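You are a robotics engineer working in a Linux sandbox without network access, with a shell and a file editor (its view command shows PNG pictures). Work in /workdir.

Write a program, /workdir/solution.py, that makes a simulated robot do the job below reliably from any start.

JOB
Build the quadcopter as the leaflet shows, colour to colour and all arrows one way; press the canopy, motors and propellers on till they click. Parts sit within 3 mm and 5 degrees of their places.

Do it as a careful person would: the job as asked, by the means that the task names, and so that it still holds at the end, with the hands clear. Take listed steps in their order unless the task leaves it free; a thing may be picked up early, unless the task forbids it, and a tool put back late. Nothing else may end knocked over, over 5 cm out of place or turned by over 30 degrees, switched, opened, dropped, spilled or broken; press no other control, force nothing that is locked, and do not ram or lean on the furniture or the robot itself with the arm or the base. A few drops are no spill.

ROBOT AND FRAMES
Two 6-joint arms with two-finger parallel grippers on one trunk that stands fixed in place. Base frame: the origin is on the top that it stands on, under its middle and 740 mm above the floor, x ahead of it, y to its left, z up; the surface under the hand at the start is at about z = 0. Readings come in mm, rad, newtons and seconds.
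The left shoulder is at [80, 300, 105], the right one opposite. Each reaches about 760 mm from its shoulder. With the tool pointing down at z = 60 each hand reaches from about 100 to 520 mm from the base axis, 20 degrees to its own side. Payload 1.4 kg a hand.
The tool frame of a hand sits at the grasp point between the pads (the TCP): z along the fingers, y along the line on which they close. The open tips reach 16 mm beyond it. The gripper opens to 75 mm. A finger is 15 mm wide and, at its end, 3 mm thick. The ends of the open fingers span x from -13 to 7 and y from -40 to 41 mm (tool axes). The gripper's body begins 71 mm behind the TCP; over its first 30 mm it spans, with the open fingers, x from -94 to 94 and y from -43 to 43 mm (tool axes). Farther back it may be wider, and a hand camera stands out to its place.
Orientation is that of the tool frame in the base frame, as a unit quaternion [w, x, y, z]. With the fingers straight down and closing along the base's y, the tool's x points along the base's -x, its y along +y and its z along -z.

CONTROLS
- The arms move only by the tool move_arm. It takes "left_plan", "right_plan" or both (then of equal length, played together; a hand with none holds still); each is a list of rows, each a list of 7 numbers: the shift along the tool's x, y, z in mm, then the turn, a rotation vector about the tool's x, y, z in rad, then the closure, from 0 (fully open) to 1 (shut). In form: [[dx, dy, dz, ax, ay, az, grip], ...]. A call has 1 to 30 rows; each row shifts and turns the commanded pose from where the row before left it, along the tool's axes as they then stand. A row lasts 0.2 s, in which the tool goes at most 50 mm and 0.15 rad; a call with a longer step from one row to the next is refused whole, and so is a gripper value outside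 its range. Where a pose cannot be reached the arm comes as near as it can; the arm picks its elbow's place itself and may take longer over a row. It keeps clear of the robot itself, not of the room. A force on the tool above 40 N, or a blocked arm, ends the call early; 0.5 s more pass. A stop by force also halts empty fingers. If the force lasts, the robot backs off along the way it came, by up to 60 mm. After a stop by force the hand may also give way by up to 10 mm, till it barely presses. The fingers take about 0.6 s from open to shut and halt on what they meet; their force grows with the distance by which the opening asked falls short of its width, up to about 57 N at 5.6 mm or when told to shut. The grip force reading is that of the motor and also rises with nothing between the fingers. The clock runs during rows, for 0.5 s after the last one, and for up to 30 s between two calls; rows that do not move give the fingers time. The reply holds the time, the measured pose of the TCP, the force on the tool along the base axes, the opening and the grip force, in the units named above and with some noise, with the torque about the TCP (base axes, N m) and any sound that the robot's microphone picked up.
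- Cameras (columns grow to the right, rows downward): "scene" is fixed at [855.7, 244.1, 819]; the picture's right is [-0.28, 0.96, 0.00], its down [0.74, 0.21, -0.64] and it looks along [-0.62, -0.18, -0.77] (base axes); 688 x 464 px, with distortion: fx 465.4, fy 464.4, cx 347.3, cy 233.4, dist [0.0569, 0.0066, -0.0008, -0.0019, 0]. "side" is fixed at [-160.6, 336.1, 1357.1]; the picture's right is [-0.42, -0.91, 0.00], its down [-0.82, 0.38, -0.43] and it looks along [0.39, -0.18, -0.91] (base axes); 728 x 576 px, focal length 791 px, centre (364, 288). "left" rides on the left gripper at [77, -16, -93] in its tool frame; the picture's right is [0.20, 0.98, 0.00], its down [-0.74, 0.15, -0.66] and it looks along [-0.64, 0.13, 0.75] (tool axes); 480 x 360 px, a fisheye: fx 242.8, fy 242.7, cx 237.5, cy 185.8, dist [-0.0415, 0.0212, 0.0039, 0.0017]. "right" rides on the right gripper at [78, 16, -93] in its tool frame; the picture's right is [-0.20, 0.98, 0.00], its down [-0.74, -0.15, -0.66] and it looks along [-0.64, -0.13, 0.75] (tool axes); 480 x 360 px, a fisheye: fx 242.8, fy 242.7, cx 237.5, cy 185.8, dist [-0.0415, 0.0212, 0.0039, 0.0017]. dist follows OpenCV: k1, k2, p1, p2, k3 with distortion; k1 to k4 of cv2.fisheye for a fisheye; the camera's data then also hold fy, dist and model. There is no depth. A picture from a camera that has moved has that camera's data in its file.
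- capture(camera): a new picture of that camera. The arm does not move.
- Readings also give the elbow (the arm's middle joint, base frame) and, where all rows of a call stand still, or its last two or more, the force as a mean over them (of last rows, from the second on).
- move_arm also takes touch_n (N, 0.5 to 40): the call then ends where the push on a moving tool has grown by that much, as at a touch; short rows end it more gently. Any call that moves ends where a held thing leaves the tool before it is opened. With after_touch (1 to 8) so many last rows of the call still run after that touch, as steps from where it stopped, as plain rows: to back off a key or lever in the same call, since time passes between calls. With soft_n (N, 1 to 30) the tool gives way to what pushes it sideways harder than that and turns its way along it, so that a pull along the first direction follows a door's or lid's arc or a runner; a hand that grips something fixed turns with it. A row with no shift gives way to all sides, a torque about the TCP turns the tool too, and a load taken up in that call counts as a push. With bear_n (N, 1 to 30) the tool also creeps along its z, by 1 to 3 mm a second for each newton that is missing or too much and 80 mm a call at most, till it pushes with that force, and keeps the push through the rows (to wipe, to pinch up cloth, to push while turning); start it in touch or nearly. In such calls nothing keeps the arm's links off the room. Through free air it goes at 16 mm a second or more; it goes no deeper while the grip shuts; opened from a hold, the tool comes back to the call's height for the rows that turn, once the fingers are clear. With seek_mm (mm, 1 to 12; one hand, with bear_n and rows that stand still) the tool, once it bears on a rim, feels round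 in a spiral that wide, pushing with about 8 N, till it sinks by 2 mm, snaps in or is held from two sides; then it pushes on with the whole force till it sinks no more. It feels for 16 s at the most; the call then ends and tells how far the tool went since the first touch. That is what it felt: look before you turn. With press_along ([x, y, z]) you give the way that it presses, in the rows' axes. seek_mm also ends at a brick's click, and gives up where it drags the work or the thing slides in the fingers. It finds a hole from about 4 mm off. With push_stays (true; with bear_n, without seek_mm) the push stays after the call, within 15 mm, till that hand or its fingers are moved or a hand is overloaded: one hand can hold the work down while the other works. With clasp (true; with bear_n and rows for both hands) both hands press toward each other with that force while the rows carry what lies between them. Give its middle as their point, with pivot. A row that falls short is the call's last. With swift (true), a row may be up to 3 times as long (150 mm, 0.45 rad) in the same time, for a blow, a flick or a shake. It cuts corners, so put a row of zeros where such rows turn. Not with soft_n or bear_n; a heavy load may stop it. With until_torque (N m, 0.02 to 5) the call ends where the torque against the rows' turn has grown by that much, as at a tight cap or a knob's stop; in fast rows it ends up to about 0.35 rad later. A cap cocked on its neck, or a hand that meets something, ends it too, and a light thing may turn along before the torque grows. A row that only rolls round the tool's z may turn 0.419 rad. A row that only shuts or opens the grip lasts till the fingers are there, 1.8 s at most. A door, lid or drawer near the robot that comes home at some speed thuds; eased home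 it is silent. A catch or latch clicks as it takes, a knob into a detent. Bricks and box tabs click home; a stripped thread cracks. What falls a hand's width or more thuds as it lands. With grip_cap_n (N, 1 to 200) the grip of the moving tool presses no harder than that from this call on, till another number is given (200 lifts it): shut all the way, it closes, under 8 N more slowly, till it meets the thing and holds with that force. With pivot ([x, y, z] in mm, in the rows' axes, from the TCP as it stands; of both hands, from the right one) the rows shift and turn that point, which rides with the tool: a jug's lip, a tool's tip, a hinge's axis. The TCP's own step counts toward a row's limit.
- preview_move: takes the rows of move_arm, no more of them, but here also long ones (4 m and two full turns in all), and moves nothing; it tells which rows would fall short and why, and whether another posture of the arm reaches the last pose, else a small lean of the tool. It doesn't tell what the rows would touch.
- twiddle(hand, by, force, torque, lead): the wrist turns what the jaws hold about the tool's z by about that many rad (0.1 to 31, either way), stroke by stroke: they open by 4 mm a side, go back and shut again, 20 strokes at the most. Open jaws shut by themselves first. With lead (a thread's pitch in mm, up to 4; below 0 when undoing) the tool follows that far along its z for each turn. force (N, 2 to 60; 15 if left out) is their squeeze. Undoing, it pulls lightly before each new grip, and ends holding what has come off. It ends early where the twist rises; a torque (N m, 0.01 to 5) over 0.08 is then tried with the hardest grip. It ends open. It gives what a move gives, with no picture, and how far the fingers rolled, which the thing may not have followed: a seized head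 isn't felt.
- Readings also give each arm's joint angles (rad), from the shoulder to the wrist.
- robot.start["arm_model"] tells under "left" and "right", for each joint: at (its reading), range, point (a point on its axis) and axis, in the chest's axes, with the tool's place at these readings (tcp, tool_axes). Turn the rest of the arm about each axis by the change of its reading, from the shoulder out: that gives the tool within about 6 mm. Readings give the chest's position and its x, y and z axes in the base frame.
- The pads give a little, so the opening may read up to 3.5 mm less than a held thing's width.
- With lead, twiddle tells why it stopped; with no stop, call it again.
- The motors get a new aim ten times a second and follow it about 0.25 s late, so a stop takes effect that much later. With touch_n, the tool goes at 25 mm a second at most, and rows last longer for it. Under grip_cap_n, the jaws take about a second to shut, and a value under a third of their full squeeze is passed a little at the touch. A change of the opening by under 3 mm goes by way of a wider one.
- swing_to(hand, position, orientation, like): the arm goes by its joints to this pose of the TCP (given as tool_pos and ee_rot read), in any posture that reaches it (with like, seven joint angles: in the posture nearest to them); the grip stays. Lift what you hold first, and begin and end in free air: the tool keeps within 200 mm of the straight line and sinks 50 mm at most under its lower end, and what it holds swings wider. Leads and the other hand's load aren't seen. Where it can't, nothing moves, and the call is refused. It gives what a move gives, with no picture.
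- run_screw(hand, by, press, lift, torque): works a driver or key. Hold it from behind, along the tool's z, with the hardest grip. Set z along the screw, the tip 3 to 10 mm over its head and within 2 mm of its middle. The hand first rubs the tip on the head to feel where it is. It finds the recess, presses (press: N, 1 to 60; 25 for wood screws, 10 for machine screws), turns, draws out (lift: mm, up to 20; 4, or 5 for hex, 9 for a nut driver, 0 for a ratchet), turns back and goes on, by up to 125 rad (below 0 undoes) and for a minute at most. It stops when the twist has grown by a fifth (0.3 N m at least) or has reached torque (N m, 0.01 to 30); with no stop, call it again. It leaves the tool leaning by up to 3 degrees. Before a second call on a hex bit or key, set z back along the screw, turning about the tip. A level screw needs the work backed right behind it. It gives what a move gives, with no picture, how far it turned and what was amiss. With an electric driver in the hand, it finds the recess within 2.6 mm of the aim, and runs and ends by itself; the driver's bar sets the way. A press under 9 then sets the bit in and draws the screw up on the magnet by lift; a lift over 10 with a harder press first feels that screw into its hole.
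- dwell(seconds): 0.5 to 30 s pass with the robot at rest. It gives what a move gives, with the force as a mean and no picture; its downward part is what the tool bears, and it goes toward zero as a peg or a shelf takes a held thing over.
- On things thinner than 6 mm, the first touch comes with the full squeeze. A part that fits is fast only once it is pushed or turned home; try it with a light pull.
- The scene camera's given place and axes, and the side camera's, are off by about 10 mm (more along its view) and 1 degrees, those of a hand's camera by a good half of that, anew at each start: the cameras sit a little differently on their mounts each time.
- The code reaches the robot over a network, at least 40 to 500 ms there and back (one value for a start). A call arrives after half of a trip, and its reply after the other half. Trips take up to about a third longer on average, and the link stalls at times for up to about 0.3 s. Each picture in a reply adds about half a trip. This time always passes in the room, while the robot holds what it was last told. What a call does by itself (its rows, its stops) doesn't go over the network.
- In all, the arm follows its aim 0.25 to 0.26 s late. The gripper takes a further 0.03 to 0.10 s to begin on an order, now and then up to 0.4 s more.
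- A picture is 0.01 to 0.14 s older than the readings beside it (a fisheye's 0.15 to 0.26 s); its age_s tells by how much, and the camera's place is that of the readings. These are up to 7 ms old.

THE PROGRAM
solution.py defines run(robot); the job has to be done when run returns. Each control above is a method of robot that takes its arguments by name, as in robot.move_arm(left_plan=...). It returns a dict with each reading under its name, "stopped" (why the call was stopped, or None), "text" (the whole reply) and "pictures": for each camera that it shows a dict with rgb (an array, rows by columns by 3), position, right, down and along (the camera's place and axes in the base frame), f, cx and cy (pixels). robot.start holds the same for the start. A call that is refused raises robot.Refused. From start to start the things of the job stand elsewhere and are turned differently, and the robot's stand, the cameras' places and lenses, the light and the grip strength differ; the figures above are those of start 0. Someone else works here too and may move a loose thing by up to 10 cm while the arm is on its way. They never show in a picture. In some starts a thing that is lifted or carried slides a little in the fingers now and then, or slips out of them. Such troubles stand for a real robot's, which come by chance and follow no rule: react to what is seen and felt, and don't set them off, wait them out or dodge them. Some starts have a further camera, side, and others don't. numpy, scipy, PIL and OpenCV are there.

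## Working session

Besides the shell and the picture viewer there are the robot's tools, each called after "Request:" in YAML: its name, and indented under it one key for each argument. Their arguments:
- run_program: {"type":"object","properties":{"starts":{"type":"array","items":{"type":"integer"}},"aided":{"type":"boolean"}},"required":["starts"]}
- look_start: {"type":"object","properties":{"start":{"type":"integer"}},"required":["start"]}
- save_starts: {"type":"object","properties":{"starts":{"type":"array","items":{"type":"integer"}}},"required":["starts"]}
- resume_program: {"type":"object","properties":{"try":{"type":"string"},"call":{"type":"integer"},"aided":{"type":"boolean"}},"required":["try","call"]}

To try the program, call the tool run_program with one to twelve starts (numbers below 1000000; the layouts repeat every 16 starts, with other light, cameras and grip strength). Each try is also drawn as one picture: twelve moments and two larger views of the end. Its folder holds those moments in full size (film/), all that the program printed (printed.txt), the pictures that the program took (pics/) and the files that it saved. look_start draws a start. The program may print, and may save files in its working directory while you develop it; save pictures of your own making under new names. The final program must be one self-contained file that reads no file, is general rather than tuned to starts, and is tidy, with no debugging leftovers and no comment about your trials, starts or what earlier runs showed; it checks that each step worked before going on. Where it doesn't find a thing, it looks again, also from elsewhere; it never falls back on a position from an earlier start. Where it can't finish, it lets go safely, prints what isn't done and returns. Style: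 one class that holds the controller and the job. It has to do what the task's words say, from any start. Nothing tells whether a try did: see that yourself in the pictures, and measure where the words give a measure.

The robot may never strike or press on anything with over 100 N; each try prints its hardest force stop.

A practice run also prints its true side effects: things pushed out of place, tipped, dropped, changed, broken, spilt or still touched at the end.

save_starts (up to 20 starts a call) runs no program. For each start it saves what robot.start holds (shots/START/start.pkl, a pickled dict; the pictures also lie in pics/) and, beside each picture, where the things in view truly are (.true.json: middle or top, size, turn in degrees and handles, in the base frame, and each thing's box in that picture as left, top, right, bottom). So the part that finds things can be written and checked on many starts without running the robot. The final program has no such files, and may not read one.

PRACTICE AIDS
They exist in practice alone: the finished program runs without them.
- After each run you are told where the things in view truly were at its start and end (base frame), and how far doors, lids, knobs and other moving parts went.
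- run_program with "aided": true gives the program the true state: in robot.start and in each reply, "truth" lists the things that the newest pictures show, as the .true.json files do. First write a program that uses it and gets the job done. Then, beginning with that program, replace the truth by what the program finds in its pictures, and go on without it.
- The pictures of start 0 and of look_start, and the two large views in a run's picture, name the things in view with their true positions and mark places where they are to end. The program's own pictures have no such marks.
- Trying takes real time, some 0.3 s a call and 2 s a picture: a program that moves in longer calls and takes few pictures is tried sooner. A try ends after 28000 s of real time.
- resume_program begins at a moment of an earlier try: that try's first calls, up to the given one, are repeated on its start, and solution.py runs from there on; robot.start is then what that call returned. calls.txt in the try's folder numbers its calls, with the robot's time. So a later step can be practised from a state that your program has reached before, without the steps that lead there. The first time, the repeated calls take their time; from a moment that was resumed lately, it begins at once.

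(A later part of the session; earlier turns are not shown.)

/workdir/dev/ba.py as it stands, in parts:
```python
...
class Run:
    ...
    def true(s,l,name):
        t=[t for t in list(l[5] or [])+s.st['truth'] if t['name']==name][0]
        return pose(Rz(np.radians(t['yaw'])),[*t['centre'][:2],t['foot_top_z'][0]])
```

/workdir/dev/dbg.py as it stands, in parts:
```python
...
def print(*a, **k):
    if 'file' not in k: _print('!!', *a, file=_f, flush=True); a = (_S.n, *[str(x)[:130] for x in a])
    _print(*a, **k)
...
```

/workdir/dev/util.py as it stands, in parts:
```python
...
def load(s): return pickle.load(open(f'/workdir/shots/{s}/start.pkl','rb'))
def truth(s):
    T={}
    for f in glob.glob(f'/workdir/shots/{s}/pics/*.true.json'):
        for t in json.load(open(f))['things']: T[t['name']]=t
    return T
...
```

Request:
run_program:
  starts: [35,38,26,43,47,20,21,23,24,28,30,17]
  aided: true

```text
start 35: the program ran to its end; ended at 1283 s after 772 calls; force stops 0; side effects: rig chart was pushed out of place; picture: runs/024_start35/film.png
truly, at the start (base frame, mm): quadcopter frame middle [313.0, 42.0, 22.0], turned -85.0 degrees; flight battery middle [164.0, 175.0, 9.0], turned 77.0 degrees; flight board middle [377.0, 314.0, 18.0], turned -180.0 degrees; canopy middle [325.0, -130.0, 26.0], turned 175.0 degrees; red motor middle [289.0, 163.0, 15.0], turned 100.0 degrees; green motor middle [176.0, 117.0, 15.0], turned 135.0 degrees; yellow motor middle [186.0, -8.0, 15.0], turned 69.0 degrees; blue motor middle [14.0, -169.0, 15.0], turned -175.0 degrees; red propeller middle [117.0, 67.0, 8.0], turned 153.0 degrees; green propeller middle [243.0, -293.0, 8.0], turned -21.0 degrees; yellow propeller middle [221.0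, 399.0, 9.0], turned 66.0 degrees; blue propeller middle [180.0, -75.0, 12.0], turned -172.0 degrees; first quadcopter tray middle [280.0, 295.0, 6.0], turned -90.0 degrees; quadcopter leaflet middle [538.0, 137.0, 133.0], turned -85.0 degrees; second quadcopter tray middle [280.0, -155.0, 6.0], turned -90.0 degrees; purple plug middle [486.0, 501.0, 7.0], turned 90.0 degrees
truly, at the end (base frame, mm): quadcopter frame middle [310.0, 43.0, 22.0], turned -85.0 degrees; flight battery middle [309.0, 43.0, 25.0], turned 95.0 degrees; flight board middle [309.0, 43.0, 43.0], turned -85.0 degrees; canopy middle [310.0, 43.0, 38.0], turned -85.0 degrees; red motor middle [242.0, 99.0, 31.0], turned 86.0 degrees; green motor middle [253.0, -24.0, 31.0], turned 133.0 degrees; yellow motor middle [366.0, 110.0, 31.0], turned 75.0 degrees; blue motor middle [377.0, -13.0, 31.0], turned -140.0 degrees; red propeller middle [242.0, 99.0, 47.0], turned 125.0 degrees; green propeller middle [253.0, -24.0, 47.0], turned 50.0 degrees; yellow propeller middle [366.0, 110.0, 47.0], turned -100.0 degrees; blue propeller middle [377.0, -13.0, 47.0], turned -54.0 degrees; first quadcopter tray middle [280.0, 294.0, 6.0], turned -90.0 degrees; second quadcopter tray middle [280.0, -155.0, 6.0], turned -90.0 degrees; purple plug middle [486.0, 501.0, 7.0], turned 90.0 degrees; purple plug middle [486.0, 559.0, 7.0], turned 90.0 degrees
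200 attempt 1 green motor
207 attempt 2 green motor
674 yellow propeller: the fingers did not get down to the yellow propeller
772 The quadcopter is built.

start 38: the program ran to its end; ended at 662 s after 490 calls; force stops 0; side effects: none; picture: runs/024_start38/film.png
truly, at the start (base frame, mm): quadcopter frame middle [398.0, 134.0, 22.0], turned 177.0 degrees; flight battery middle [362.0, 260.0, 9.0], turned 158.0 degrees; flight board middle [368.0, 484.0, 17.0], turned 117.0 degrees; canopy middle [390.0, -55.0, 26.0], turned -90.0 degrees; red motor middle [271.0, 109.0, 15.0], turned 138.0 degrees; green motor middle [375.0, 20.0, 19.0], turned 35.0 degrees; yellow motor middle [207.0, 382.0, 15.0], turned -167.0 degrees; blue motor middle [197.0, 126.0, 15.0], turned 128.0 degrees; red propeller middle [471.0, 444.0, 8.0], turned -40.0 degrees; green propeller middle [137.0, -101.0, 8.0], turned 157.0 degrees; yellow propeller middle [84.0, 428.0, 8.0], turned 123.0 degrees; blue propeller middle [452.0, 10.0, 9.0], turned 8.0 degrees; first quadcopter tray middle [330.0, 395.0, 6.0], turned -90.0 degrees; quadcopter leaflet middle [636.0, 235.0, 133.0], turned -85.0 degrees; second quadcopter tray middle [330.0, -55.0, 6.0], turned -90.0 degrees; purple plug middle [536.0, 601.0, 7.0], turned 90.0 degrees
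truly, at the end (base frame, mm): quadcopter frame middle [398.0, 133.0, 22.0], turned 177.0 degrees; flight battery middle [397.0, 133.0, 25.0], turned -3.0 degrees; flight board middle [398.0, 132.0, 43.0], turned 177.0 degrees; canopy middle [398.0, 133.0, 38.0], turned 177.0 degrees; red motor middle [463.0, 192.0, 31.0], turned 103.0 degrees; green motor middle [339.0, 198.0, 31.0], turned 91.0 degrees; yellow motor middle [457.0, 68.0, 31.0], turned 65.0 degrees; blue motor middle [333.0, 74.0, 31.0], turned 146.0 degrees; red propeller middle [463.0, 192.0, 47.0], turned -17.0 degrees; green propeller middle [339.0, 198.0, 47.0], turned 163.0 degrees; yellow propeller middle [84.0, 428.0, 8.0], turned 123.0 degrees; blue propeller middle [452.0, 10.0, 9.0], turned 8.0 degrees; first quadcopter tray middle [330.0, 395.0, 6.0], turned -90.0 degrees; purple plug middle [536.0, 601.0, 7.0], turned 90.0 degrees; second quadcopter tray middle [330.0, -55.0, 6.0], turned -90.0 degrees; purple plug middle [536.0, 659.0, 7.0], turned 90.0 degrees
353 yellow propeller: the left arm fell short
365 yellow propeller: the left arm fell short
376 yellow propeller: the left arm fell short
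387 yellow propeller: the left arm fell short
398 yellow propeller: the left arm fell short
409 yellow propeller: the left arm fell short
420 yellow propeller: the left arm fell short
431 yellow propeller: the left arm fell short
442 yellow propeller: the left arm fell short
453 yellow propeller: the left arm fell short
466 yellow propeller: the left arm fell short
485 yellow propeller: the left arm fell short
490 Not mounted: yellow propeller, blue propeller

start 26: the program ran to its end; ended at 879 s after 463 calls; force stops 0; side effects: none; picture: runs/024_start26/film.png
truly, at the start (base frame, mm): quadcopter frame middle [235.0, -24.0, 22.0], turned 91.0 degrees; flight battery middle [457.0, 305.0, 9.0], turned 5.0 degrees; flight board middle [424.0, -2.0, 7.0], turned -15.0 degrees; canopy middle [390.0, -255.0, 26.0], turned -90.0 degrees; red motor middle [144.0, 148.0, 15.0], turned 103.0 degrees; green motor middle [268.0, -231.0, 19.0], turned 31.0 degrees; yellow motor middle [256.0, 341.0, 15.0], turned -113.0 degrees; blue motor middle [398.0, -149.0, 15.0], turned 133.0 degrees; red propeller middle [292.0, 270.0, 12.0], turned 107.0 degrees; green propeller middle [402.0, -85.0, 8.0], turned -143.0 degrees; yellow propeller middle [357.0, 278.0, 12.0], turned -1.0 degrees; blue propeller middle [374.0, -334.0, 12.0], turned 28.0 degrees; second quadcopter tray middle [330.0, -255.0, 6.0], turned -90.0 degrees; first quadcopter tray middle [330.0, 195.0, 6.0], turned -90.0 degrees; purple plug middle [536.0, 401.0, 7.0], turned 90.0 degrees; purple plug middle [536.0, 459.0, 7.0], turned 90.0 degrees
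truly, at the end (base frame, mm): quadcopter frame middle [235.0, -25.0, 22.0], turned 91.0 degrees; flight battery middle [235.0, -24.0, 25.0], turned 91.0 degrees; flight board middle [235.0, -25.0, 43.0], turned 92.0 degrees; canopy middle [235.0, -25.0, 38.0], turned 91.0 degrees; red motor middle [299.0, -85.0, 31.0], turned 135.0 degrees; green motor middle [296.0, 39.0, 31.0], turned 81.0 degrees; yellow motor middle [175.0, -88.0, 31.0], turned 158.0 degrees; blue motor middle [172.0, 36.0, 31.0], turned 135.0 degrees; red propeller middle [299.0, -85.0, 47.0], turned 137.0 degrees; green propeller middle [296.0, 39.0, 47.0], turned -119.0 degrees; yellow propeller middle [175.0, -88.0, 47.0], turned -104.0 degrees; blue propeller middle [172.0, 36.0, 47.0], turned 76.0 degrees; second quadcopter tray middle [330.0, -255.0, 6.0], turned -90.0 degrees; first quadcopter tray middle [330.0, 193.0, 6.0], turned -90.0 degrees; wiring chart middle [286.0, 721.0, 133.0], turned 90.0 degrees; purple plug middle [536.0, 401.0, 7.0], turned 90.0 degrees
182 attempt 1 red motor
463 The quadcopter is built.

start 43: the program ran to its end; ended at 760 s after 460 calls; force stops 0; side effects: none; picture: runs/024_start43/film.png
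truly, at the start (base frame, mm): quadcopter frame middle [222.0, 92.0, 22.0], turned 88.0 degrees; flight battery middle [73.0, 92.0, 9.0], turned -146.0 degrees; flight board middle [386.0, 434.0, 17.0], turned 160.0 degrees; canopy middle [364.0, 62.0, 22.0], turned 40.0 degrees; red motor middle [166.0, 245.0, 19.0], turned -132.0 degrees; green motor middle [80.0, 36.0, 15.0], turned 85.0 degrees; yellow motor middle [266.0, 386.0, 19.0], turned -40.0 degrees; blue motor middle [257.0, -48.0, 15.0], turned 163.0 degrees; red propeller middle [141.0, 375.0, 7.0], turned 97.0 degrees; green propeller middle [185.0, -173.0, 12.0], turned 172.0 degrees; yellow propeller middle [372.0, 340.0, 12.0], turned 20.0 degrees; blue propeller middle [369.0, -141.0, 12.0], turned 153.0 degrees; first quadcopter tray middle [269.0, 318.0, 6.0], turned -96.0 degrees; second quadcopter tray middle [280.0, -155.0, 6.0], turned -90.0 degrees; purple plug middle [486.0, 501.0, 7.0], turned 90.0 degrees; purple plug middle [486.0, 559.0, 7.0], turned 90.0 degrees
truly, at the end (base frame, mm): quadcopter frame middle [220.0, 94.0, 22.0], turned 88.0 degrees; flight battery middle [220.0, 94.0, 25.0], turned -92.0 degrees; flight board middle [220.0, 94.0, 43.0], turned 88.0 degrees; canopy middle [220.0, 94.0, 38.0], turned 88.0 degrees; red motor middle [280.0, 30.0, 31.0], turned -92.0 degrees; green motor middle [285.0, 154.0, 31.0], turned 51.0 degrees; yellow motor middle [156.0, 35.0, 31.0], turned -133.0 degrees; blue motor middle [161.0, 158.0, 31.0], turned -170.0 degrees; red propeller middle [359.0, -1.0, 7.0], turned -62.0 degrees; green propeller middle [185.0, -173.0, 12.0], turned 172.0 degrees; yellow propeller middle [372.0, 340.0, 12.0], turned 20.0 degrees; blue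 propeller middle [369.0, -141.0, 12.0], turned 153.0 degrees; first quadcopter tray middle [269.0, 318.0, 6.0], turned -96.0 degrees; second quadcopter tray middle [280.0, -155.0, 6.0], turned -90.0 degrees; purple plug middle [486.0, 501.0, 7.0], turned 90.0 degrees; purple plug middle [486.0, 559.0, 7.0], turned 90.0 degrees
143 pull test canopy False
209 green motor: the fingers did not get down to the green motor
236 attempt 1 green motor
317 put down red propeller
344 red propeller: the red propeller is not where it was last seen
354 red propeller: the red propeller is not where it was last seen
363 red propeller: the red propeller is not where it was last seen
372 red propeller: the red propeller is not where it was last seen
381 red propeller: the red propeller is not where it was last seen
390 red propeller: the red propeller is not where it was last seen
402 red propeller: the red propeller is not where it was last seen
418 red propeller: the red propeller is not where it was last seen
427 red propeller: the red propeller is not where it was last seen
439 red propeller: the red propeller is not where it was last seen
455 red propeller: the red propeller is not where it was last seen
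460 Not mounted: red propeller, green propeller, yellow propeller, blue propeller

start 47: the program ran to its end; ended at 832 s after 510 calls; force stops 0; side effects: none; picture: runs/024_start47/film.png
truly, at the start (base frame, mm): quadcopter frame middle [354.0, -97.0, 22.0], turned 105.0 degrees; flight battery middle [248.0, 155.0, 13.0], turned 155.0 degrees; flight board middle [355.0, 84.0, 17.0], turned -102.0 degrees; canopy middle [285.0, -265.0, 26.0], turned -112.0 degrees; red motor middle [438.0, 122.0, 15.0], turned -30.0 degrees; green motor middle [206.0, -285.0, 19.0], turned -87.0 degrees; yellow motor middle [181.0, 220.0, 19.0], turned -24.0 degrees; blue motor middle [483.0, -344.0, 15.0], turned 88.0 degrees; red propeller middle [84.0, 112.0, 8.0], turned 162.0 degrees; green propeller middle [133.0, -50.0, 8.0], turned 137.0 degrees; yellow propeller middle [523.0, 191.0, 8.0], turned -180.0 degrees; blue propeller middle [108.0, -152.0, 8.0], turned 29.0 degrees; purple plug middle [486.0, 351.0, 7.0], turned 90.0 degrees; second quadcopter tray middle [280.0, -305.0, 6.0], turned -90.0 degrees; purple plug middle [486.0, 409.0, 7.0], turned 90.0 degrees; yellow plug middle [488.0, 467.0, 7.0], turned 90.0 degrees
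truly, at the end (base frame, mm): quadcopter frame middle [352.0, -97.0, 22.0], turned 104.0 degrees; flight battery middle [353.0, -97.0, 25.0], turned 104.0 degrees; flight board middle [352.0, -97.0, 43.0], turned 104.0 degrees; canopy middle [352.0, -97.0, 38.0], turned 104.0 degrees; red motor middle [427.0, -142.0, 31.0], turned -53.0 degrees; green motor middle [397.0, -22.0, 31.0], turned 62.0 degrees; yellow motor middle [307.0, -172.0, 31.0], turned -73.0 degrees; blue motor middle [277.0, -52.0, 31.0], turned -148.0 degrees; red propeller middle [427.0, -142.0, 47.0], turned 74.0 degrees; green propeller middle [397.0, -22.0, 47.0], turned 59.0 degrees; yellow propeller middle [307.0, -172.0, 47.0], turned 120.0 degrees; blue propeller middle [277.0, -52.0, 47.0], turned 44.0 degrees; second quadcopter tray middle [280.0, -305.0, 6.0], turned -90.0 degrees; wiring chart middle [228.0, 679.0, 133.0], turned 88.0 degrees; purple plug middle [486.0, 409.0, 7.0], turned 90.0 degrees; yellow plug middle [488.0, 467.0, 7.0], turned 90.0 degrees
120 put down canopy
382 heard green propeller snappopsnap
391 yellow propeller: the yellow propeller is not where it was last seen
469 heard yellow propeller snap, popsnap
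510 The quadcopter is built.

start 20: the program ran to its end; ended at 788 s after 485 calls; force stops 0; side effects: none; picture: runs/024_start20/film.png
truly, at the start (base frame, mm): quadcopter frame middle [312.0, -16.0, 22.0], turned -77.0 degrees; flight battery middle [507.0, 237.0, 9.0], turned -77.0 degrees; flight board middle [360.0, 167.0, 14.0], turned 78.0 degrees; canopy middle [390.0, -255.0, 26.0], turned -90.0 degrees; red motor middle [177.0, -99.0, 15.0], turned 19.0 degrees; green motor middle [423.0, -180.0, 19.0], turned -176.0 degrees; yellow motor middle [190.0, 178.0, 15.0], turned 27.0 degrees; blue motor middle [194.0, 51.0, 15.0], turned -76.0 degrees; red propeller middle [435.0, -16.0, 8.0], turned -95.0 degrees; green propeller middle [213.0, -362.0, 8.0], turned -55.0 degrees; yellow propeller middle [257.0, 323.0, 8.0], turned 7.0 degrees; blue propeller middle [465.0, -172.0, 8.0], turned -82.0 degrees; second quadcopter tray middle [330.0, -255.0, 6.0], turned -90.0 degrees; first quadcopter tray middle [330.0, 195.0, 6.0], turned -90.0 degrees; purple plug middle [536.0, 401.0, 7.0], turned 90.0 degrees; purple plug middle [536.0, 459.0, 7.0], turned 90.0 degrees
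truly, at the end (base frame, mm): quadcopter frame middle [311.0, -14.0, 22.0], turned -76.0 degrees; flight battery middle [310.0, -14.0, 25.0], turned -76.0 degrees; flight board middle [310.0, -14.0, 43.0], turned -76.0 degrees; canopy middle [311.0, -14.0, 38.0], turned -76.0 degrees; red motor middle [235.0, 31.0, 31.0], turned 25.0 degrees; green motor middle [265.0, -89.0, 31.0], turned 146.0 degrees; yellow motor middle [356.0, 61.0, 31.0], turned -6.0 degrees; blue motor middle [386.0, -59.0, 31.0], turned -74.0 degrees; red propeller middle [235.0, 31.0, 47.0], turned -121.0 degrees; green propeller middle [265.0, -89.0, 47.0], turned 44.0 degrees; yellow propeller middle [356.0, 61.0, 47.0], turned -105.0 degrees; blue propeller middle [386.0, -59.0, 47.0], turned -76.0 degrees; second quadcopter tray middle [330.0, -255.0, 6.0], turned -90.0 degrees; first quadcopter tray middle [330.0, 195.0, 6.0], turned -90.0 degrees; purple plug middle [536.0, 401.0, 7.0], turned 90.0 degrees; purple plug middle [536.0, 459.0, 7.0], turned 90.0 degrees
327 green propeller: the fingers did not get down to the green propeller
396 heard green propeller snap, popsnap
485 The quadcopter is built.

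start 21: the program ran to its end; ended at 1045 s after 562 calls; force stops 0; side effects: none; picture: runs/024_start21/film.png
truly, at the start (base frame, mm): quadcopter frame middle [346.0, 7.0, 22.0], turned -13.0 degrees; flight battery middle [191.0, 196.0, 9.0], turned -176.0 degrees; flight board middle [390.0, 285.0, 19.0], turned -90.0 degrees; canopy middle [313.0, -221.0, 26.0], turned 162.0 degrees; red motor middle [466.0, 336.0, 15.0], turned -10.0 degrees; green motor middle [158.0, -31.0, 15.0], turned 19.0 degrees; yellow motor middle [209.0, 131.0, 15.0], turned -50.0 degrees; blue motor middle [176.0, -210.0, 15.0], turned -7.0 degrees; red propeller middle [337.0, 229.0, 12.0], turned 156.0 degrees; green propeller middle [239.0, -268.0, 12.0], turned -107.0 degrees; yellow propeller middle [333.0, 351.0, 9.0], turned 75.0 degrees; blue propeller middle [213.0, -47.0, 8.0], turned -125.0 degrees; first quadcopter tray middle [330.0, 245.0, 6.0], turned -90.0 degrees; second quadcopter tray middle [330.0, -205.0, 6.0], turned -90.0 degrees; purple plug middle [536.0, 451.0, 7.0], turned 90.0 degrees; purple plug middle [536.0, 509.0, 7.0], turned 90.0 degrees
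truly, at the end (base frame, mm): quadcopter frame middle [344.0, 5.0, 22.0], turned -14.0 degrees; flight battery middle [344.0, 5.0, 25.0], turned 166.0 degrees; flight board middle [344.0, 5.0, 43.0], turned -14.0 degrees; canopy middle [344.0, 5.0, 38.0], turned -14.0 degrees; red motor middle [269.0, -41.0, 31.0], turned -155.0 degrees; green motor middle [389.0, -70.0, 31.0], turned 11.0 degrees; yellow motor middle [298.0, 80.0, 31.0], turned -43.0 degrees; blue motor middle [419.0, 50.0, 31.0], turned -87.0 degrees; red propeller middle [269.0, -41.0, 47.0], turned 166.0 degrees; green propeller middle [389.0, -70.0, 47.0], turned -89.0 degrees; yellow propeller middle [298.0, 80.0, 47.0], turned -43.0 degrees; blue propeller middle [419.0, 50.0, 47.0], turned 2.0 degrees; first quadcopter tray middle [330.0, 245.0, 6.0], turned -90.0 degrees; second quadcopter tray middle [330.0, -205.0, 6.0], turned -90.0 degrees; purple plug middle [536.0, 451.0, 7.0], turned 90.0 degrees; purple plug middle [536.0, 509.0, 7.0], turned 90.0 degrees
135 attempt 1 canopy
219 attempt 1 green motor
227 attempt 2 green motor
234 attempt 3 green motor
242 attempt 4 green motor
251 attempt 5 green motor
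258 attempt 6 green motor
265 put down green motor
361 attempt 1 blue motor
562 The quadcopter is built.

start 23: the program ran to its end; ended at 1243 s after 732 calls; force stops 0; side effects: none; picture: runs/024_start23/film.png
truly, at the start (base frame, mm): quadcopter frame middle [341.0, 53.0, 22.0], turned -92.0 degrees; flight battery middle [382.0, 229.0, 13.0], turned -54.0 degrees; flight board middle [298.0, 194.0, 16.0], turned -116.0 degrees; canopy middle [181.0, 71.0, 22.0], turned 1.0 degrees; red motor middle [237.0, 439.0, 15.0], turned -156.0 degrees; green motor middle [404.0, -79.0, 19.0], turned -77.0 degrees; yellow motor middle [234.0, 177.0, 15.0], turned -104.0 degrees; blue motor middle [143.0, -55.0, 15.0], turned -162.0 degrees; red propeller middle [558.0, 389.0, 8.0], turned -73.0 degrees; green propeller middle [229.0, -242.0, 9.0], turned 92.0 degrees; yellow propeller middle [134.0, 215.0, 8.0], turned 62.0 degrees; blue propeller middle [399.0, -156.0, 12.0], turned -50.0 degrees; first quadcopter tray middle [330.0, 295.0, 6.0], turned -90.0 degrees; second quadcopter tray middle [339.0, -144.0, 6.0], turned -93.0 degrees; purple plug middle [536.0, 501.0, 7.0], turned 90.0 degrees; purple plug middle [536.0, 559.0, 7.0], turned 90.0 degrees
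truly, at the end (base frame, mm): quadcopter frame middle [341.0, 56.0, 22.0], turned -91.0 degrees; flight battery middle [341.0, 55.0, 25.0], turned -91.0 degrees; flight board middle [341.0, 56.0, 43.0], turned -92.0 degrees; canopy middle [341.0, 56.0, 38.0], turned -91.0 degrees; red motor middle [280.0, 119.0, 31.0], turned 130.0 degrees; green motor middle [277.0, -4.0, 31.0], turned -96.0 degrees; yellow motor middle [404.0, 116.0, 31.0], turned -140.0 degrees; blue motor middle [401.0, -8.0, 31.0], turned -159.0 degrees; red propeller middle [280.0, 119.0, 47.0], turned 148.0 degrees; green propeller middle [277.0, -4.0, 47.0], turned 44.0 degrees; yellow propeller middle [48.0, 267.0, 7.0], turned 66.0 degrees; blue propeller middle [399.0, -156.0, 12.0], turned -50.0 degrees; first quadcopter tray middle [330.0, 295.0, 6.0], turned -90.0 degrees; second quadcopter tray middle [339.0, -144.0, 6.0], turned -93.0 degrees; purple plug middle [536.0, 501.0, 7.0], turned 90.0 degrees; purple plug middle [536.0, 559.0, 7.0], turned 90.0 degrees
263 attempt 1 blue motor
397 yellow propeller: stopped in row 1 (left hand): the held thing left the tool; the commanded pose is now the measured one
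732 Not mounted: yellow propeller, blue propeller

start 24: the program ran to its end; ended at 848 s after 432 calls; force stops 0; side effects: none; picture: runs/024_start24/film.png
truly, at the start (base frame, mm): quadcopter frame middle [352.0, -13.0, 22.0], turned -88.0 degrees; flight battery middle [327.0, 202.0, 13.0], turned 31.0 degrees; flight board middle [182.0, 171.0, 7.0], turned -1.0 degrees; canopy middle [390.0, -255.0, 26.0], turned -90.0 degrees; red motor middle [161.0, -41.0, 15.0], turned 11.0 degrees; green motor middle [464.0, -32.0, 15.0], turned 88.0 degrees; yellow motor middle [239.0, 201.0, 19.0], turned -169.0 degrees; blue motor middle [173.0, -273.0, 15.0], turned -128.0 degrees; red propeller middle [496.0, 303.0, 8.0], turned -97.0 degrees; green propeller middle [474.0, -273.0, 8.0], turned -105.0 degrees; yellow propeller middle [166.0, 40.0, 8.0], turned 52.0 degrees; blue propeller middle [158.0, -87.0, 8.0], turned 177.0 degrees; second quadcopter tray middle [330.0, -255.0, 6.0], turned -90.0 degrees; first quadcopter tray middle [319.0, 196.0, 6.0], turned -89.0 degrees; purple plug middle [536.0, 401.0, 7.0], turned 90.0 degrees; purple plug middle [536.0, 459.0, 7.0], turned 90.0 degrees
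truly, at the end (base frame, mm): quadcopter frame middle [351.0, -14.0, 22.0], turned -87.0 degrees; flight battery middle [351.0, -14.0, 25.0], turned 93.0 degrees; flight board middle [351.0, -14.0, 43.0], turned -87.0 degrees; canopy middle [351.0, -14.0, 38.0], turned -87.0 degrees; red motor middle [286.0, 45.0, 31.0], turned 39.0 degrees; green motor middle [293.0, -79.0, 31.0], turned 65.0 degrees; yellow motor middle [410.0, 51.0, 31.0], turned 132.0 degrees; blue motor middle [416.0, -73.0, 31.0], turned -145.0 degrees; red propeller middle [286.0, 45.0, 47.0], turned 138.0 degrees; green propeller middle [293.0, -79.0, 47.0], turned -132.0 degrees; yellow propeller middle [410.0, 51.0, 47.0], turned 63.0 degrees; blue propeller middle [416.0, -73.0, 47.0], turned -72.0 degrees; second quadcopter tray middle [330.0, -255.0, 6.0], turned -90.0 degrees; first quadcopter tray middle [319.0, 196.0, 6.0], turned -89.0 degrees; wiring chart middle [283.0, 726.0, 133.0], turned 89.0 degrees; purple plug middle [536.0, 401.0, 7.0], turned 90.0 degrees
432 The quadcopter is built.

start 28: the program ran to its end; ended at 1030 s after 528 calls; force stops 0; side effects: none; picture: runs/024_start28/film.png
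truly, at the start (base frame, mm): quadcopter frame middle [344.0, 50.0, 22.0], turned 77.0 degrees; flight battery middle [187.0, 57.0, 9.0], turned 166.0 degrees; flight board middle [442.0, 388.0, 18.0], turned 90.0 degrees; canopy middle [386.0, -189.0, 26.0], turned 171.0 degrees; red motor middle [472.0, 81.0, 15.0], turned -21.0 degrees; green motor middle [249.0, -312.0, 15.0], turned 119.0 degrees; yellow motor middle [421.0, 180.0, 15.0], turned -131.0 degrees; blue motor middle [474.0, -35.0, 15.0], turned 110.0 degrees; red propeller middle [307.0, 223.0, 12.0], turned -45.0 degrees; green propeller middle [158.0, -150.0, 8.0], turned -79.0 degrees; yellow propeller middle [211.0, 248.0, 8.0], turned -78.0 degrees; blue propeller middle [274.0, -196.0, 12.0], turned -153.0 degrees; first quadcopter tray middle [340.0, 311.0, 6.0], turned -86.0 degrees; second quadcopter tray middle [330.0, -155.0, 6.0], turned -90.0 degrees; purple plug middle [536.0, 501.0, 7.0], turned 90.0 degrees; purple plug middle [536.0, 559.0, 7.0], turned 90.0 degrees
truly, at the end (base frame, mm): quadcopter frame middle [343.0, 48.0, 22.0], turned 78.0 degrees; flight battery middle [343.0, 48.0, 25.0], turned -102.0 degrees; flight board middle [344.0, 49.0, 43.0], turned 78.0 degrees; canopy middle [343.0, 48.0, 38.0], turned 77.0 degrees; red motor middle [391.0, -26.0, 31.0], turned -25.0 degrees; green motor middle [417.0, 96.0, 31.0], turned -9.0 degrees; yellow motor middle [270.0, 1.0, 31.0], turned -112.0 degrees; blue motor middle [296.0, 122.0, 31.0], turned 131.0 degrees; red propeller middle [391.0, -26.0, 47.0], turned -56.0 degrees; green propeller middle [417.0, 96.0, 47.0], turned -57.0 degrees; yellow propeller middle [270.0, 1.0, 47.0], turned -57.0 degrees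; blue propeller middle [296.0, 122.0, 47.0], turned -118.0 degrees; first quadcopter tray middle [340.0, 310.0, 6.0], turned -86.0 degrees; second quadcopter tray middle [331.0, -158.0, 6.0], turned -89.0 degrees; purple plug middle [536.0, 501.0, 7.0], turned 90.0 degrees; purple plug middle [536.0, 559.0, 7.0], turned 90.0 degrees
72 attempt 1 battery
87 attempt 2 battery
173 pull test canopy False
238 green motor: the green motor is not where it was last seen
528 The quadcopter is built.

start 30: the program ran to its end; ended at 1019 s after 503 calls; force stops 0; side effects: none; picture: runs/024_start30/film.png
truly, at the start (base frame, mm): quadcopter frame middle [328.0, -48.0, 22.0], turned -178.0 degrees; flight battery middle [340.0, 67.0, 9.0], turned -176.0 degrees; flight board middle [140.0, 179.0, 7.0], turned -60.0 degrees; canopy middle [409.0, -273.0, 26.0], turned -180.0 degrees; red motor middle [339.0, 121.0, 19.0], turned -130.0 degrees; green motor middle [222.0, -48.0, 15.0], turned -67.0 degrees; yellow motor middle [454.0, 207.0, 15.0], turned -58.0 degrees; blue motor middle [461.0, -52.0, 15.0], turned 170.0 degrees; red propeller middle [174.0, 37.0, 8.0], turned -85.0 degrees; green propeller middle [183.0, -129.0, 8.0], turned -111.0 degrees; yellow propeller middle [337.0, 192.0, 12.0], turned 135.0 degrees; blue propeller middle [341.0, -170.0, 12.0], turned -23.0 degrees; second quadcopter tray middle [330.0, -255.0, 6.0], turned -90.0 degrees; first quadcopter tray middle [294.0, 208.0, 6.0], turned -96.0 degrees; purple plug middle [536.0, 401.0, 7.0], turned 90.0 degrees; purple plug middle [536.0, 459.0, 7.0], turned 90.0 degrees
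truly, at the end (base frame, mm): quadcopter frame middle [325.0, -48.0, 22.0], turned -178.0 degrees; flight battery middle [326.0, -48.0, 25.0], turned -178.0 degrees; flight board middle [325.0, -48.0, 43.0], turned -178.0 degrees; canopy middle [325.0, -48.0, 38.0], turned -178.0 degrees; red motor middle [385.0, 17.0, 31.0], turned 146.0 degrees; green motor middle [261.0, 12.0, 31.0], turned -68.0 degrees; yellow motor middle [390.0, -107.0, 31.0], turned -79.0 degrees; blue motor middle [266.0, -112.0, 31.0], turned 135.0 degrees; red propeller middle [385.0, 17.0, 47.0], turned -57.0 degrees; green propeller middle [261.0, 12.0, 47.0], turned -43.0 degrees; yellow propeller middle [390.0, -107.0, 47.0], turned 123.0 degrees; blue propeller middle [266.0, -112.0, 47.0], turned 61.0 degrees; second quadcopter tray middle [330.0, -254.0, 6.0], turned -90.0 degrees; first quadcopter tray middle [294.0, 208.0, 6.0], turned -96.0 degrees; wiring chart middle [284.0, 723.0, 133.0], turned 89.0 degrees; purple plug middle [536.0, 459.0, 7.0], turned 90.0 degrees
175 pull test red motor False
226 attempt 1 green motor
235 attempt 2 green motor
365 green propeller: the green propeller is not where it was last seen
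503 The quadcopter is built.

start 17: the program ran to its end; ended at 938 s after 550 calls; force stops 0; side effects: none; picture: runs/024_start17/film.png
truly, at the start (base frame, mm): quadcopter frame middle [179.0, -16.0, 22.0], turned 83.0 degrees; flight battery middle [481.0, 243.0, 9.0], turned 62.0 degrees; flight board middle [330.0, 257.0, 15.0], turned -151.0 degrees; canopy middle [390.0, -255.0, 26.0], turned -90.0 degrees; red motor middle [330.0, 22.0, 15.0], turned 116.0 degrees; green motor middle [156.0, -143.0, 15.0], turned 125.0 degrees; yellow motor middle [394.0, 133.0, 19.0], turned 61.0 degrees; blue motor middle [262.0, -228.0, 19.0], turned -105.0 degrees; red propeller middle [339.0, -52.0, 8.0], turned 29.0 degrees; green propeller middle [486.0, -259.0, 8.0], turned 82.0 degrees; yellow propeller middle [394.0, 61.0, 8.0], turned 169.0 degrees; blue propeller middle [331.0, -361.0, 9.0], turned 45.0 degrees; second quadcopter tray middle [330.0, -255.0, 6.0], turned -90.0 degrees; first quadcopter tray middle [320.0, 200.0, 6.0], turned -89.0 degrees; purple plug middle [536.0, 401.0, 7.0], turned 90.0 degrees; purple plug middle [536.0, 459.0, 7.0], turned 90.0 degrees
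truly, at the end (base frame, mm): quadcopter frame middle [178.0, -15.0, 22.0], turned 83.0 degrees; flight battery middle [178.0, -15.0, 25.0], turned 82.0 degrees; flight board middle [178.0, -15.0, 43.0], turned 83.0 degrees; canopy middle [178.0, -15.0, 38.0], turned 83.0 degrees; red motor middle [232.0, -84.0, 31.0], turned 111.0 degrees; green motor middle [247.0, 39.0, 31.0], turned 147.0 degrees; yellow motor middle [109.0, -69.0, 31.0], turned 62.0 degrees; blue motor middle [124.0, 54.0, 31.0], turned -31.0 degrees; red propeller middle [232.0, -84.0, 47.0], turned 52.0 degrees; green propeller middle [247.0, 39.0, 47.0], turned 67.0 degrees; yellow propeller middle [109.0, -69.0, 47.0], turned 99.0 degrees; blue propeller middle [124.0, 54.0, 47.0], turned 82.0 degrees; second quadcopter tray middle [330.0, -255.0, 6.0], turned -90.0 degrees; first quadcopter tray middle [320.0, 200.0, 6.0], turned -89.0 degrees; wiring chart middle [283.0, 725.0, 133.0], turned 89.0 degrees; purple plug middle [536.0, 401.0, 7.0], turned 90.0 degrees
144 pull test canopy False
220 attempt 1 green motor
280 blue motor: the blue motor is not where it was last seen
464 blue propeller: the fingers did not get down to the blue propeller
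479 blue propeller: the fingers did not get down to the blue propeller
493 blue propeller: the fingers did not get down to the blue propeller
550 The quadcopter is built.
```

```bash
cd /workdir/dev; grep -h "find>look_from>travel\|bmo[0-9]" ../runs/024_start35/dbg.txt | cut -c1-100 | head -70; python - <<'E'
import json,glob
for n in range(16):
    d={}
    for f in glob.glob(f'/workdir/shots/{n}/pics/*.true.json'):
        j=json.load(open(f)); j=j if isinstance(j,list) else j.get('things',j)
        for t in j: d[t['name']]=t
    print(n,[(k,t['centre'],t['size'],t['yaw']) for k,t in d.items() if not any(w in k for w in('motor','propeller','flight','canopy','frame','tray','plug'))])
E
```

```text
251 l find>look_from>travel [323.2 485.1 169. ] w 75.0 F [-2 -4 -2] 
255 l find>look_from>travel [375.2 354.8 168.6] w 75.0 F [-3  0 -2] 
259 l find>look_from>travel [368.2 218.8 167.3] w 75.0 F [-4  2 -3] 
263 l find>look_from>travel [309.1  94.  167.3] w 75.0 F [-3  2 -2] 
267 l find>look_from>travel [172.   51.9 152. ] w 75.0 F [ 2 -1  0] 
271 l find>look_from>travel [265.2 125.  149.5] w 75.0 F [ 0 -1  3] 
275 l find>look_from>travel [329.1 277.8 149.4] w 75.0 F [-4 -1 -2] 
279 l find>look_from>travel [233.3 502.7 150.3] w 75.0 F [-2 -2 -2] 
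283 l find>look_from>travel [ 35.7 460.6 141.4] w 75.0 F [0 3 2] 
287 l find>look_from>travel [125.2 443.7 142. ] w 75.0 F [0 3 2] 
291 l find>look_from>travel [221.4 310.5 140.5] w 75.0 F [3 2 1] 
295 l find>look_from>travel [173.2 184.3 141.6] w 75.0 F [ 3 -2  2] 
299 l find>look_from>travel [114.3 151.  139.8] w 75.0 F [ 2 -1  1] 
305 r find>look_from>travel [ 319.9 -482.8  167.8] w 75.0 F [-3  2 -3] 
309 r find>look_from>travel [ 371.3 -350.3  171.3] w 75.0 F [-4 -1 -3] 
313 r find>look_from>travel [ 368.3 -214.2  167.9] w 75.0 F [-4 -1 -3] 
317 r find>look_from>travel [304.1 -94.1 169.9] w 75.0 F [-2 -2 -1] 
321 r find>look_from>travel [168.  -51.7 147.2] w 75.0 F [ 0 -2  1] 
325 r find>look_from>travel [ 266.3 -127.9  150.8] w 75.0 F [-3 -1 -2] 
329 r find>look_from>travel [ 328.9 -280.5  149.8] w 75.0 F [-4 -1 -1] 
333 r find>look_from>travel [ 234.3 -506.3  151.1] w 75.0 F [-1  2 -2] 
337 r find>look_from>travel [  33.2 -458.8  139.8] w 75.0 F [ 1 -2  2] 
341 r find>look_from>travel [ 127.9 -446.   138.8] w 75.0 F [ 0 -3  2] 
345 r find>look_from>travel [ 220.3 -312.4  141.3] w 75.0 F [3 0 1] 
349 r find>look_from>travel [ 174.1 -186.8  140.4] w 75.0 F [1 1 1] 
353 r find>look_from>travel [ 112.4 -150.7  143.4] w 75.0 F [3 1 1] 
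359 l find>look_from>travel [323.3 482.3 169. ] w 75.0 F [-3 -4 -2] 
363 l find>look_from>travel [373.5 355.6 172.7] w 75.0 F [-3 -1 -3] 
367 l find>look_from>travel [368.5 216.7 170.6] w 75.0 F [-2  1 -2] 
371 l find>look_from>travel [301.9  96.8 168.5] w 75.0 F [-2  3 -2] 
375 l find>look_from>travel [172.   54.1 153. ] w 75.0 F [1 0 3] 
379 l find>look_from>travel [267.  126.4 150.5] w 75.0 F [-3  1 -1] 
383 l find>look_from>travel [327.6 281.7 149.6] w 75.0 F [-5 -1 -2] 
387 l find>look_from>travel [226.3 508.4 150.4] w 75.0 F [-2 -3 -2] 
391 l find>look_from>travel [ 30.7 458.5 139.5] w 75.0 F [-1  3  2] 
395 l find>look_from>travel [128.  444.3 140.8] w 75.0 F [0 3 1] 
399 l find>look_from>travel [220.7 314.5 141.2] w 75.0 F [3 1 2] 
403 l find>look_from>travel [172.2 184.2 141.5] w 75.0 F [ 3 -1  2] 
407 l find>look_from>travel [115.6 151.4 140.7] w 75.0 F [ 2 -4  2] 
413 r find>look_from>travel [ 318.6 -484.1  167.7] w 75.0 F [-2  2 -3] 
417 r find>look_from>travel [ 374.5 -354.4  170.3] w 75.0 F [-3  0 -3] 
421 r find>look_from>travel [ 366.5 -219.6  169.4] w 75.0 F [-4 -2 -2] 
425 r find>look_from>travel [304.5 -91.1 168.5] w 75.0 F [-2 -2 -2] 
429 r find>look_from>travel [171.4 -51.4 149.8] w 75.0 F [-1 -3 -3] 
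433 r find>look_from>travel [ 267.6 -126.4  148.7] w 75.0 F [-1  1  1] 
437 r find>look_from>travel [ 331.1 -280.1  149.8] w 75.0 F [-4  0 -1] 
441 r find>look_from>travel [ 235.1 -510.3  153.2] w 75.0 F [-1  3 -2] 
445 r find>look_from>travel [  32.4 -459.5  139.5] w 75.0 F [ 1 -4  2] 
449 r find>look_from>travel [ 127.5 -442.7  138.3] w 75.0 F [ 2  1 -1] 
453 r find>look_from>travel [ 219.6 -311.3  140.2] w 75.0 F [2 0 2] 
457 r find>look_from>travel [ 172.9 -184.5  140.4] w 75.0 F [1 2 1] 
461 r find>look_from>travel [ 112.9 -148.4  137.5] w 75.0 F [0 2 1] 
467 l find>look_from>travel [323.  482.6 168.3] w 75.0 F [-4 -1 -2] 
471 l find>look_from>travel [377.6 349.5 174.4] w 75.0 F [-2  0 -1] 
475 l find>look_from>travel [369.  217.2 171. ] w 75.0 F [-4  2 -3] 
479 l find>look_from>travel [304.4  94.1 171.4] w 75.0 F [-5  4 -5] 
483 l find>look_from>travel [171.9  53.2 150. ] w 75.0 F [-2  4 -3] 
487 l find>look_from>travel [266.4 124.7 148. ] w 75.0 F [ 0 -1  2] 
491 l find>look_from>travel [329.4 281.7 151.1] w 75.0 F [-4  0 -3] 
495 l find>look_from>travel [232.5 508.3 148.2] w 75.0 F [-1 -3 -3] 
499 l find>look_from>travel [ 33.  461.2 138.6] w 75.0 F [1 2 3] 
503 l find>look_from>travel [130.7 444.1 141. ] w 75.0 F [4 2 2] 
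507 l find>look_from>travel [220.  310.6 140.3] w 75.0 F [3 0 1] 
511 l find>look_from>travel [173.1 185.  138.7] w 75.0 F [ 1 -3  2] 
515 l find>look_from>travel [116.  149.3 142.1] w 75.0 F [ 1 -4  2] 
521 r find>look_from>travel [ 321.8 -483.7  167.7] w 75.0 F [-3  2 -2] 
525 r find>look_from>travel [ 374.  -354.5  172.2] w 75.0 F [-3  1 -1] 
529 r find>look_from>travel [ 368.6 -219.6  170.2] w 75.0 F [-2 -1 -2] 
533 r find>look_from>travel [307.  -99.4 172.2] w 75.0 F [-1 -3 -2] 
537 r find>look_from>travel [170.5 -55.  150.8] w 75.0 F [ 0 -1  0] 
0 []
1 []
2 []
3 [('quadcopter leaflet', [538.0, 137.0, 133.0], [420.0, 193.0, 265.0], -85.0)]
4 []
5 []
6 [('quadcopter leaflet', [636.0, 235.0, 133.0], [420.0, 193.0, 265.0], -85.0)]
7 []
8 []
9 []
10 [('quadcopter leaflet', [627.0, -136.0, 133.0], [420.0, 193.0, 265.0], -85.0)]
11 []
12 []
13 [('quadcopter leaflet', [574.0, -150.0, 133.0], [420.0, 193.0, 265.0], -87.0)]
14 []
15 []
```

View /workdir/runs/024_start35/film.png

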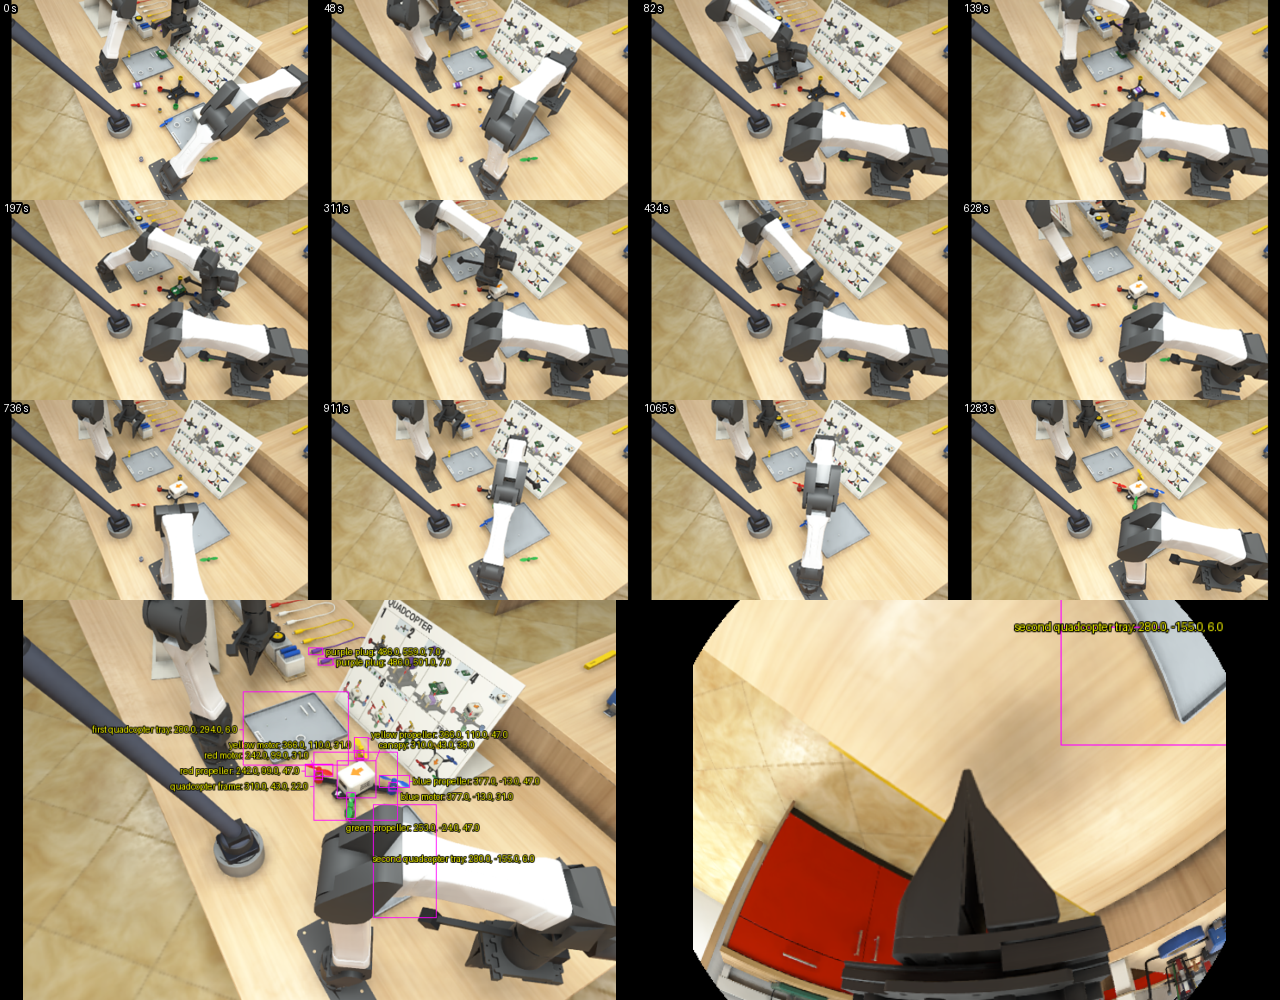

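```bash
cd /workdir/dev; cat > q3.py <<'E'
import pickle,glob,sys
for f in sorted(glob.glob(f'/workdir/runs/{sys.argv[1]}*/log.pkl')):
    st,log=pickle.load(open(f,'rb')); last={}; print(f[14:25],end=': ')
    for n,(k,kw,r) in enumerate([(0,0,st)]+log):
        for t in r.get('truth') or []:
            if not any(w in t['name'] for w in('motor','propeller','flight','canopy','frame','tray','plug')):
                v=(t['centre'],t['yaw'])
                if last.get(t['name'],(0,))[0]!=v: print(f"[{last.get(t['name'],(0,''))[1]}-{n}]",t['name'][-7:],[int(x) for x in t['centre'][:2]],t['yaw'],end=' ')
                last[t['name']]=v,n
    print()
E
python q3.py 024
```

```text
024_start17: [-8] leaflet [637, 48] -94.0 [-24] g chart [283, 725] 89.0 
024_start20: [-8] leaflet [615, -21] -82.0 [-24] g chart [286, 720] 90.0 [51-52] g chart [335, 755] 90.0 
024_start21: [-8] leaflet [609, 8] -99.0 Traceback (most recent call last):
  File "/workdir/dev/q3.py", line 7, in <module>
    v=(t['centre'],t['yaw'])
                   ~^^^^^^^
KeyError: 'yaw'
```

```bash
cd /workdir/dev; sed -i "s/t\['yaw'\]/t.get('yaw')/g" q3.py; python q3.py 024
```

```text
024_start17: [-8] leaflet [637, 48] -94.0 [-24] g chart [283, 725] 89.0 
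024_start20: [-8] leaflet [615, -21] -82.0 [-24] g chart [286, 720] 90.0 [51-52] g chart [335, 755] 90.0 
024_start21: [-8] leaflet [609, 8] -99.0 [-162] le lead [648, 480] None 
024_start23: [-8] leaflet [597, -37] -96.0 [-277] le lead [648, 530] None [-476] g chart [286, 820] 90.0 
024_start24: [-8] leaflet [618, 28] -100.0 [-24] g chart [283, 726] 89.0 [-270] le lead [648, 430] None 
024_start26: [-12] leaflet [627, -136] -85.0 [-24] g chart [286, 721] 90.0 
024_start28: [-8] leaflet [637, 26] -84.0 
024_start30: [-8] leaflet [632, 8] -80.0 [-24] g chart [284, 723] 89.0 
024_start35: [-0] leaflet [538, 137] -85.0 [-283] g chart [172, 825] 74.0 [398-499] g chart [163, 825] 72.0 
024_start38: [-0] leaflet [636, 235] -85.0 [-266] le lead [648, 630] None 
024_start43: [-8] leaflet [583, 18] -81.0 
024_start47: [-12] leaflet [598, -60] -93.0 [-24] g chart [229, 678] 88.0 [35-36] g chart [228, 678] 88.0 [148-149] g chart [228, 679] 88.0 [-387] le lead [598, 380] None [382-417] leaflet [599, -61] -93.0 
```

```bash
cd /workdir/dev; python - <<'E'
import cv2,numpy as np,os
from util import truth
for n in range(16):
    T=truth(n); print(n,[(k[:6],[int(x) for x in t['centre'][:2]]) for k,t in T.items() if 'tray' in k or 'plug' in k], os.path.exists(f'/workdir/shots/{n}/pics/000_side.png'))
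ims=[cv2.imread(f'/workdir/shots/{n}/pics/000_side.png') for n in range(16)]
ims=[(n,i) for n,i in enumerate(ims) if i is not None]
sel=[cv2.putText(cv2.resize(i,(546,432)),str(n),(5,25),0,1,(255,0,255),2) for n,i in ims if n in (0,1,2,4,8,10,13,14,15,3,9)][-6:]
cv2.imwrite('/workdir/v/a.png',np.vstack([np.hstack(sel[:3]),np.hstack(sel[3:6])]))
E
```

```text
0 [('first ', [282, 316]), ('second', [339, -146]), ('purple', [536, 559])] True
1 [('second', [330, -255]), ('first ', [320, 200]), ('purple', [536, 459])] True
2 [('second', [326, -246]), ('first ', [330, 195]), ('purple', [536, 459])] True
3 [('first ', [280, 295]), ('second', [280, -155]), ('purple', [486, 501])] True
4 [('second', [330, -255]), ('first ', [330, 195]), ('purple', [536, 401]), ('yellow', [538, 517])] True
5 [('first ', [330, 245]), ('second', [330, -205]), ('purple', [536, 509])] True
6 [('first ', [330, 395]), ('second', [330, -55]), ('purple', [536, 601])] True
7 [('first ', [330, 295]), ('second', [339, -144]), ('purple', [536, 559])] True
8 [('second', [330, -255]), ('first ', [319, 196]), ('purple', [536, 459])] True
9 [('first ', [330, 295]), ('second', [330, -155]), ('purple', [536, 559])] True
10 [('second', [330, -255]), ('first ', [330, 195]), ('purple', [536, 401])] True
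11 [('first ', [269, 318]), ('second', [280, -155]), ('purple', [486, 559])] True
12 [('first ', [340, 311]), ('second', [330, -155]), ('purple', [536, 559])] True
13 [('second', [330, -255]), ('first ', [330, 195]), ('purple', [536, 401])] True
14 [('second', [330, -255]), ('first ', [294, 208]), ('purple', [536, 459])] True
15 [('purple', [486, 409]), ('second', [280, -305]), ('yellow', [488, 467])] True
```

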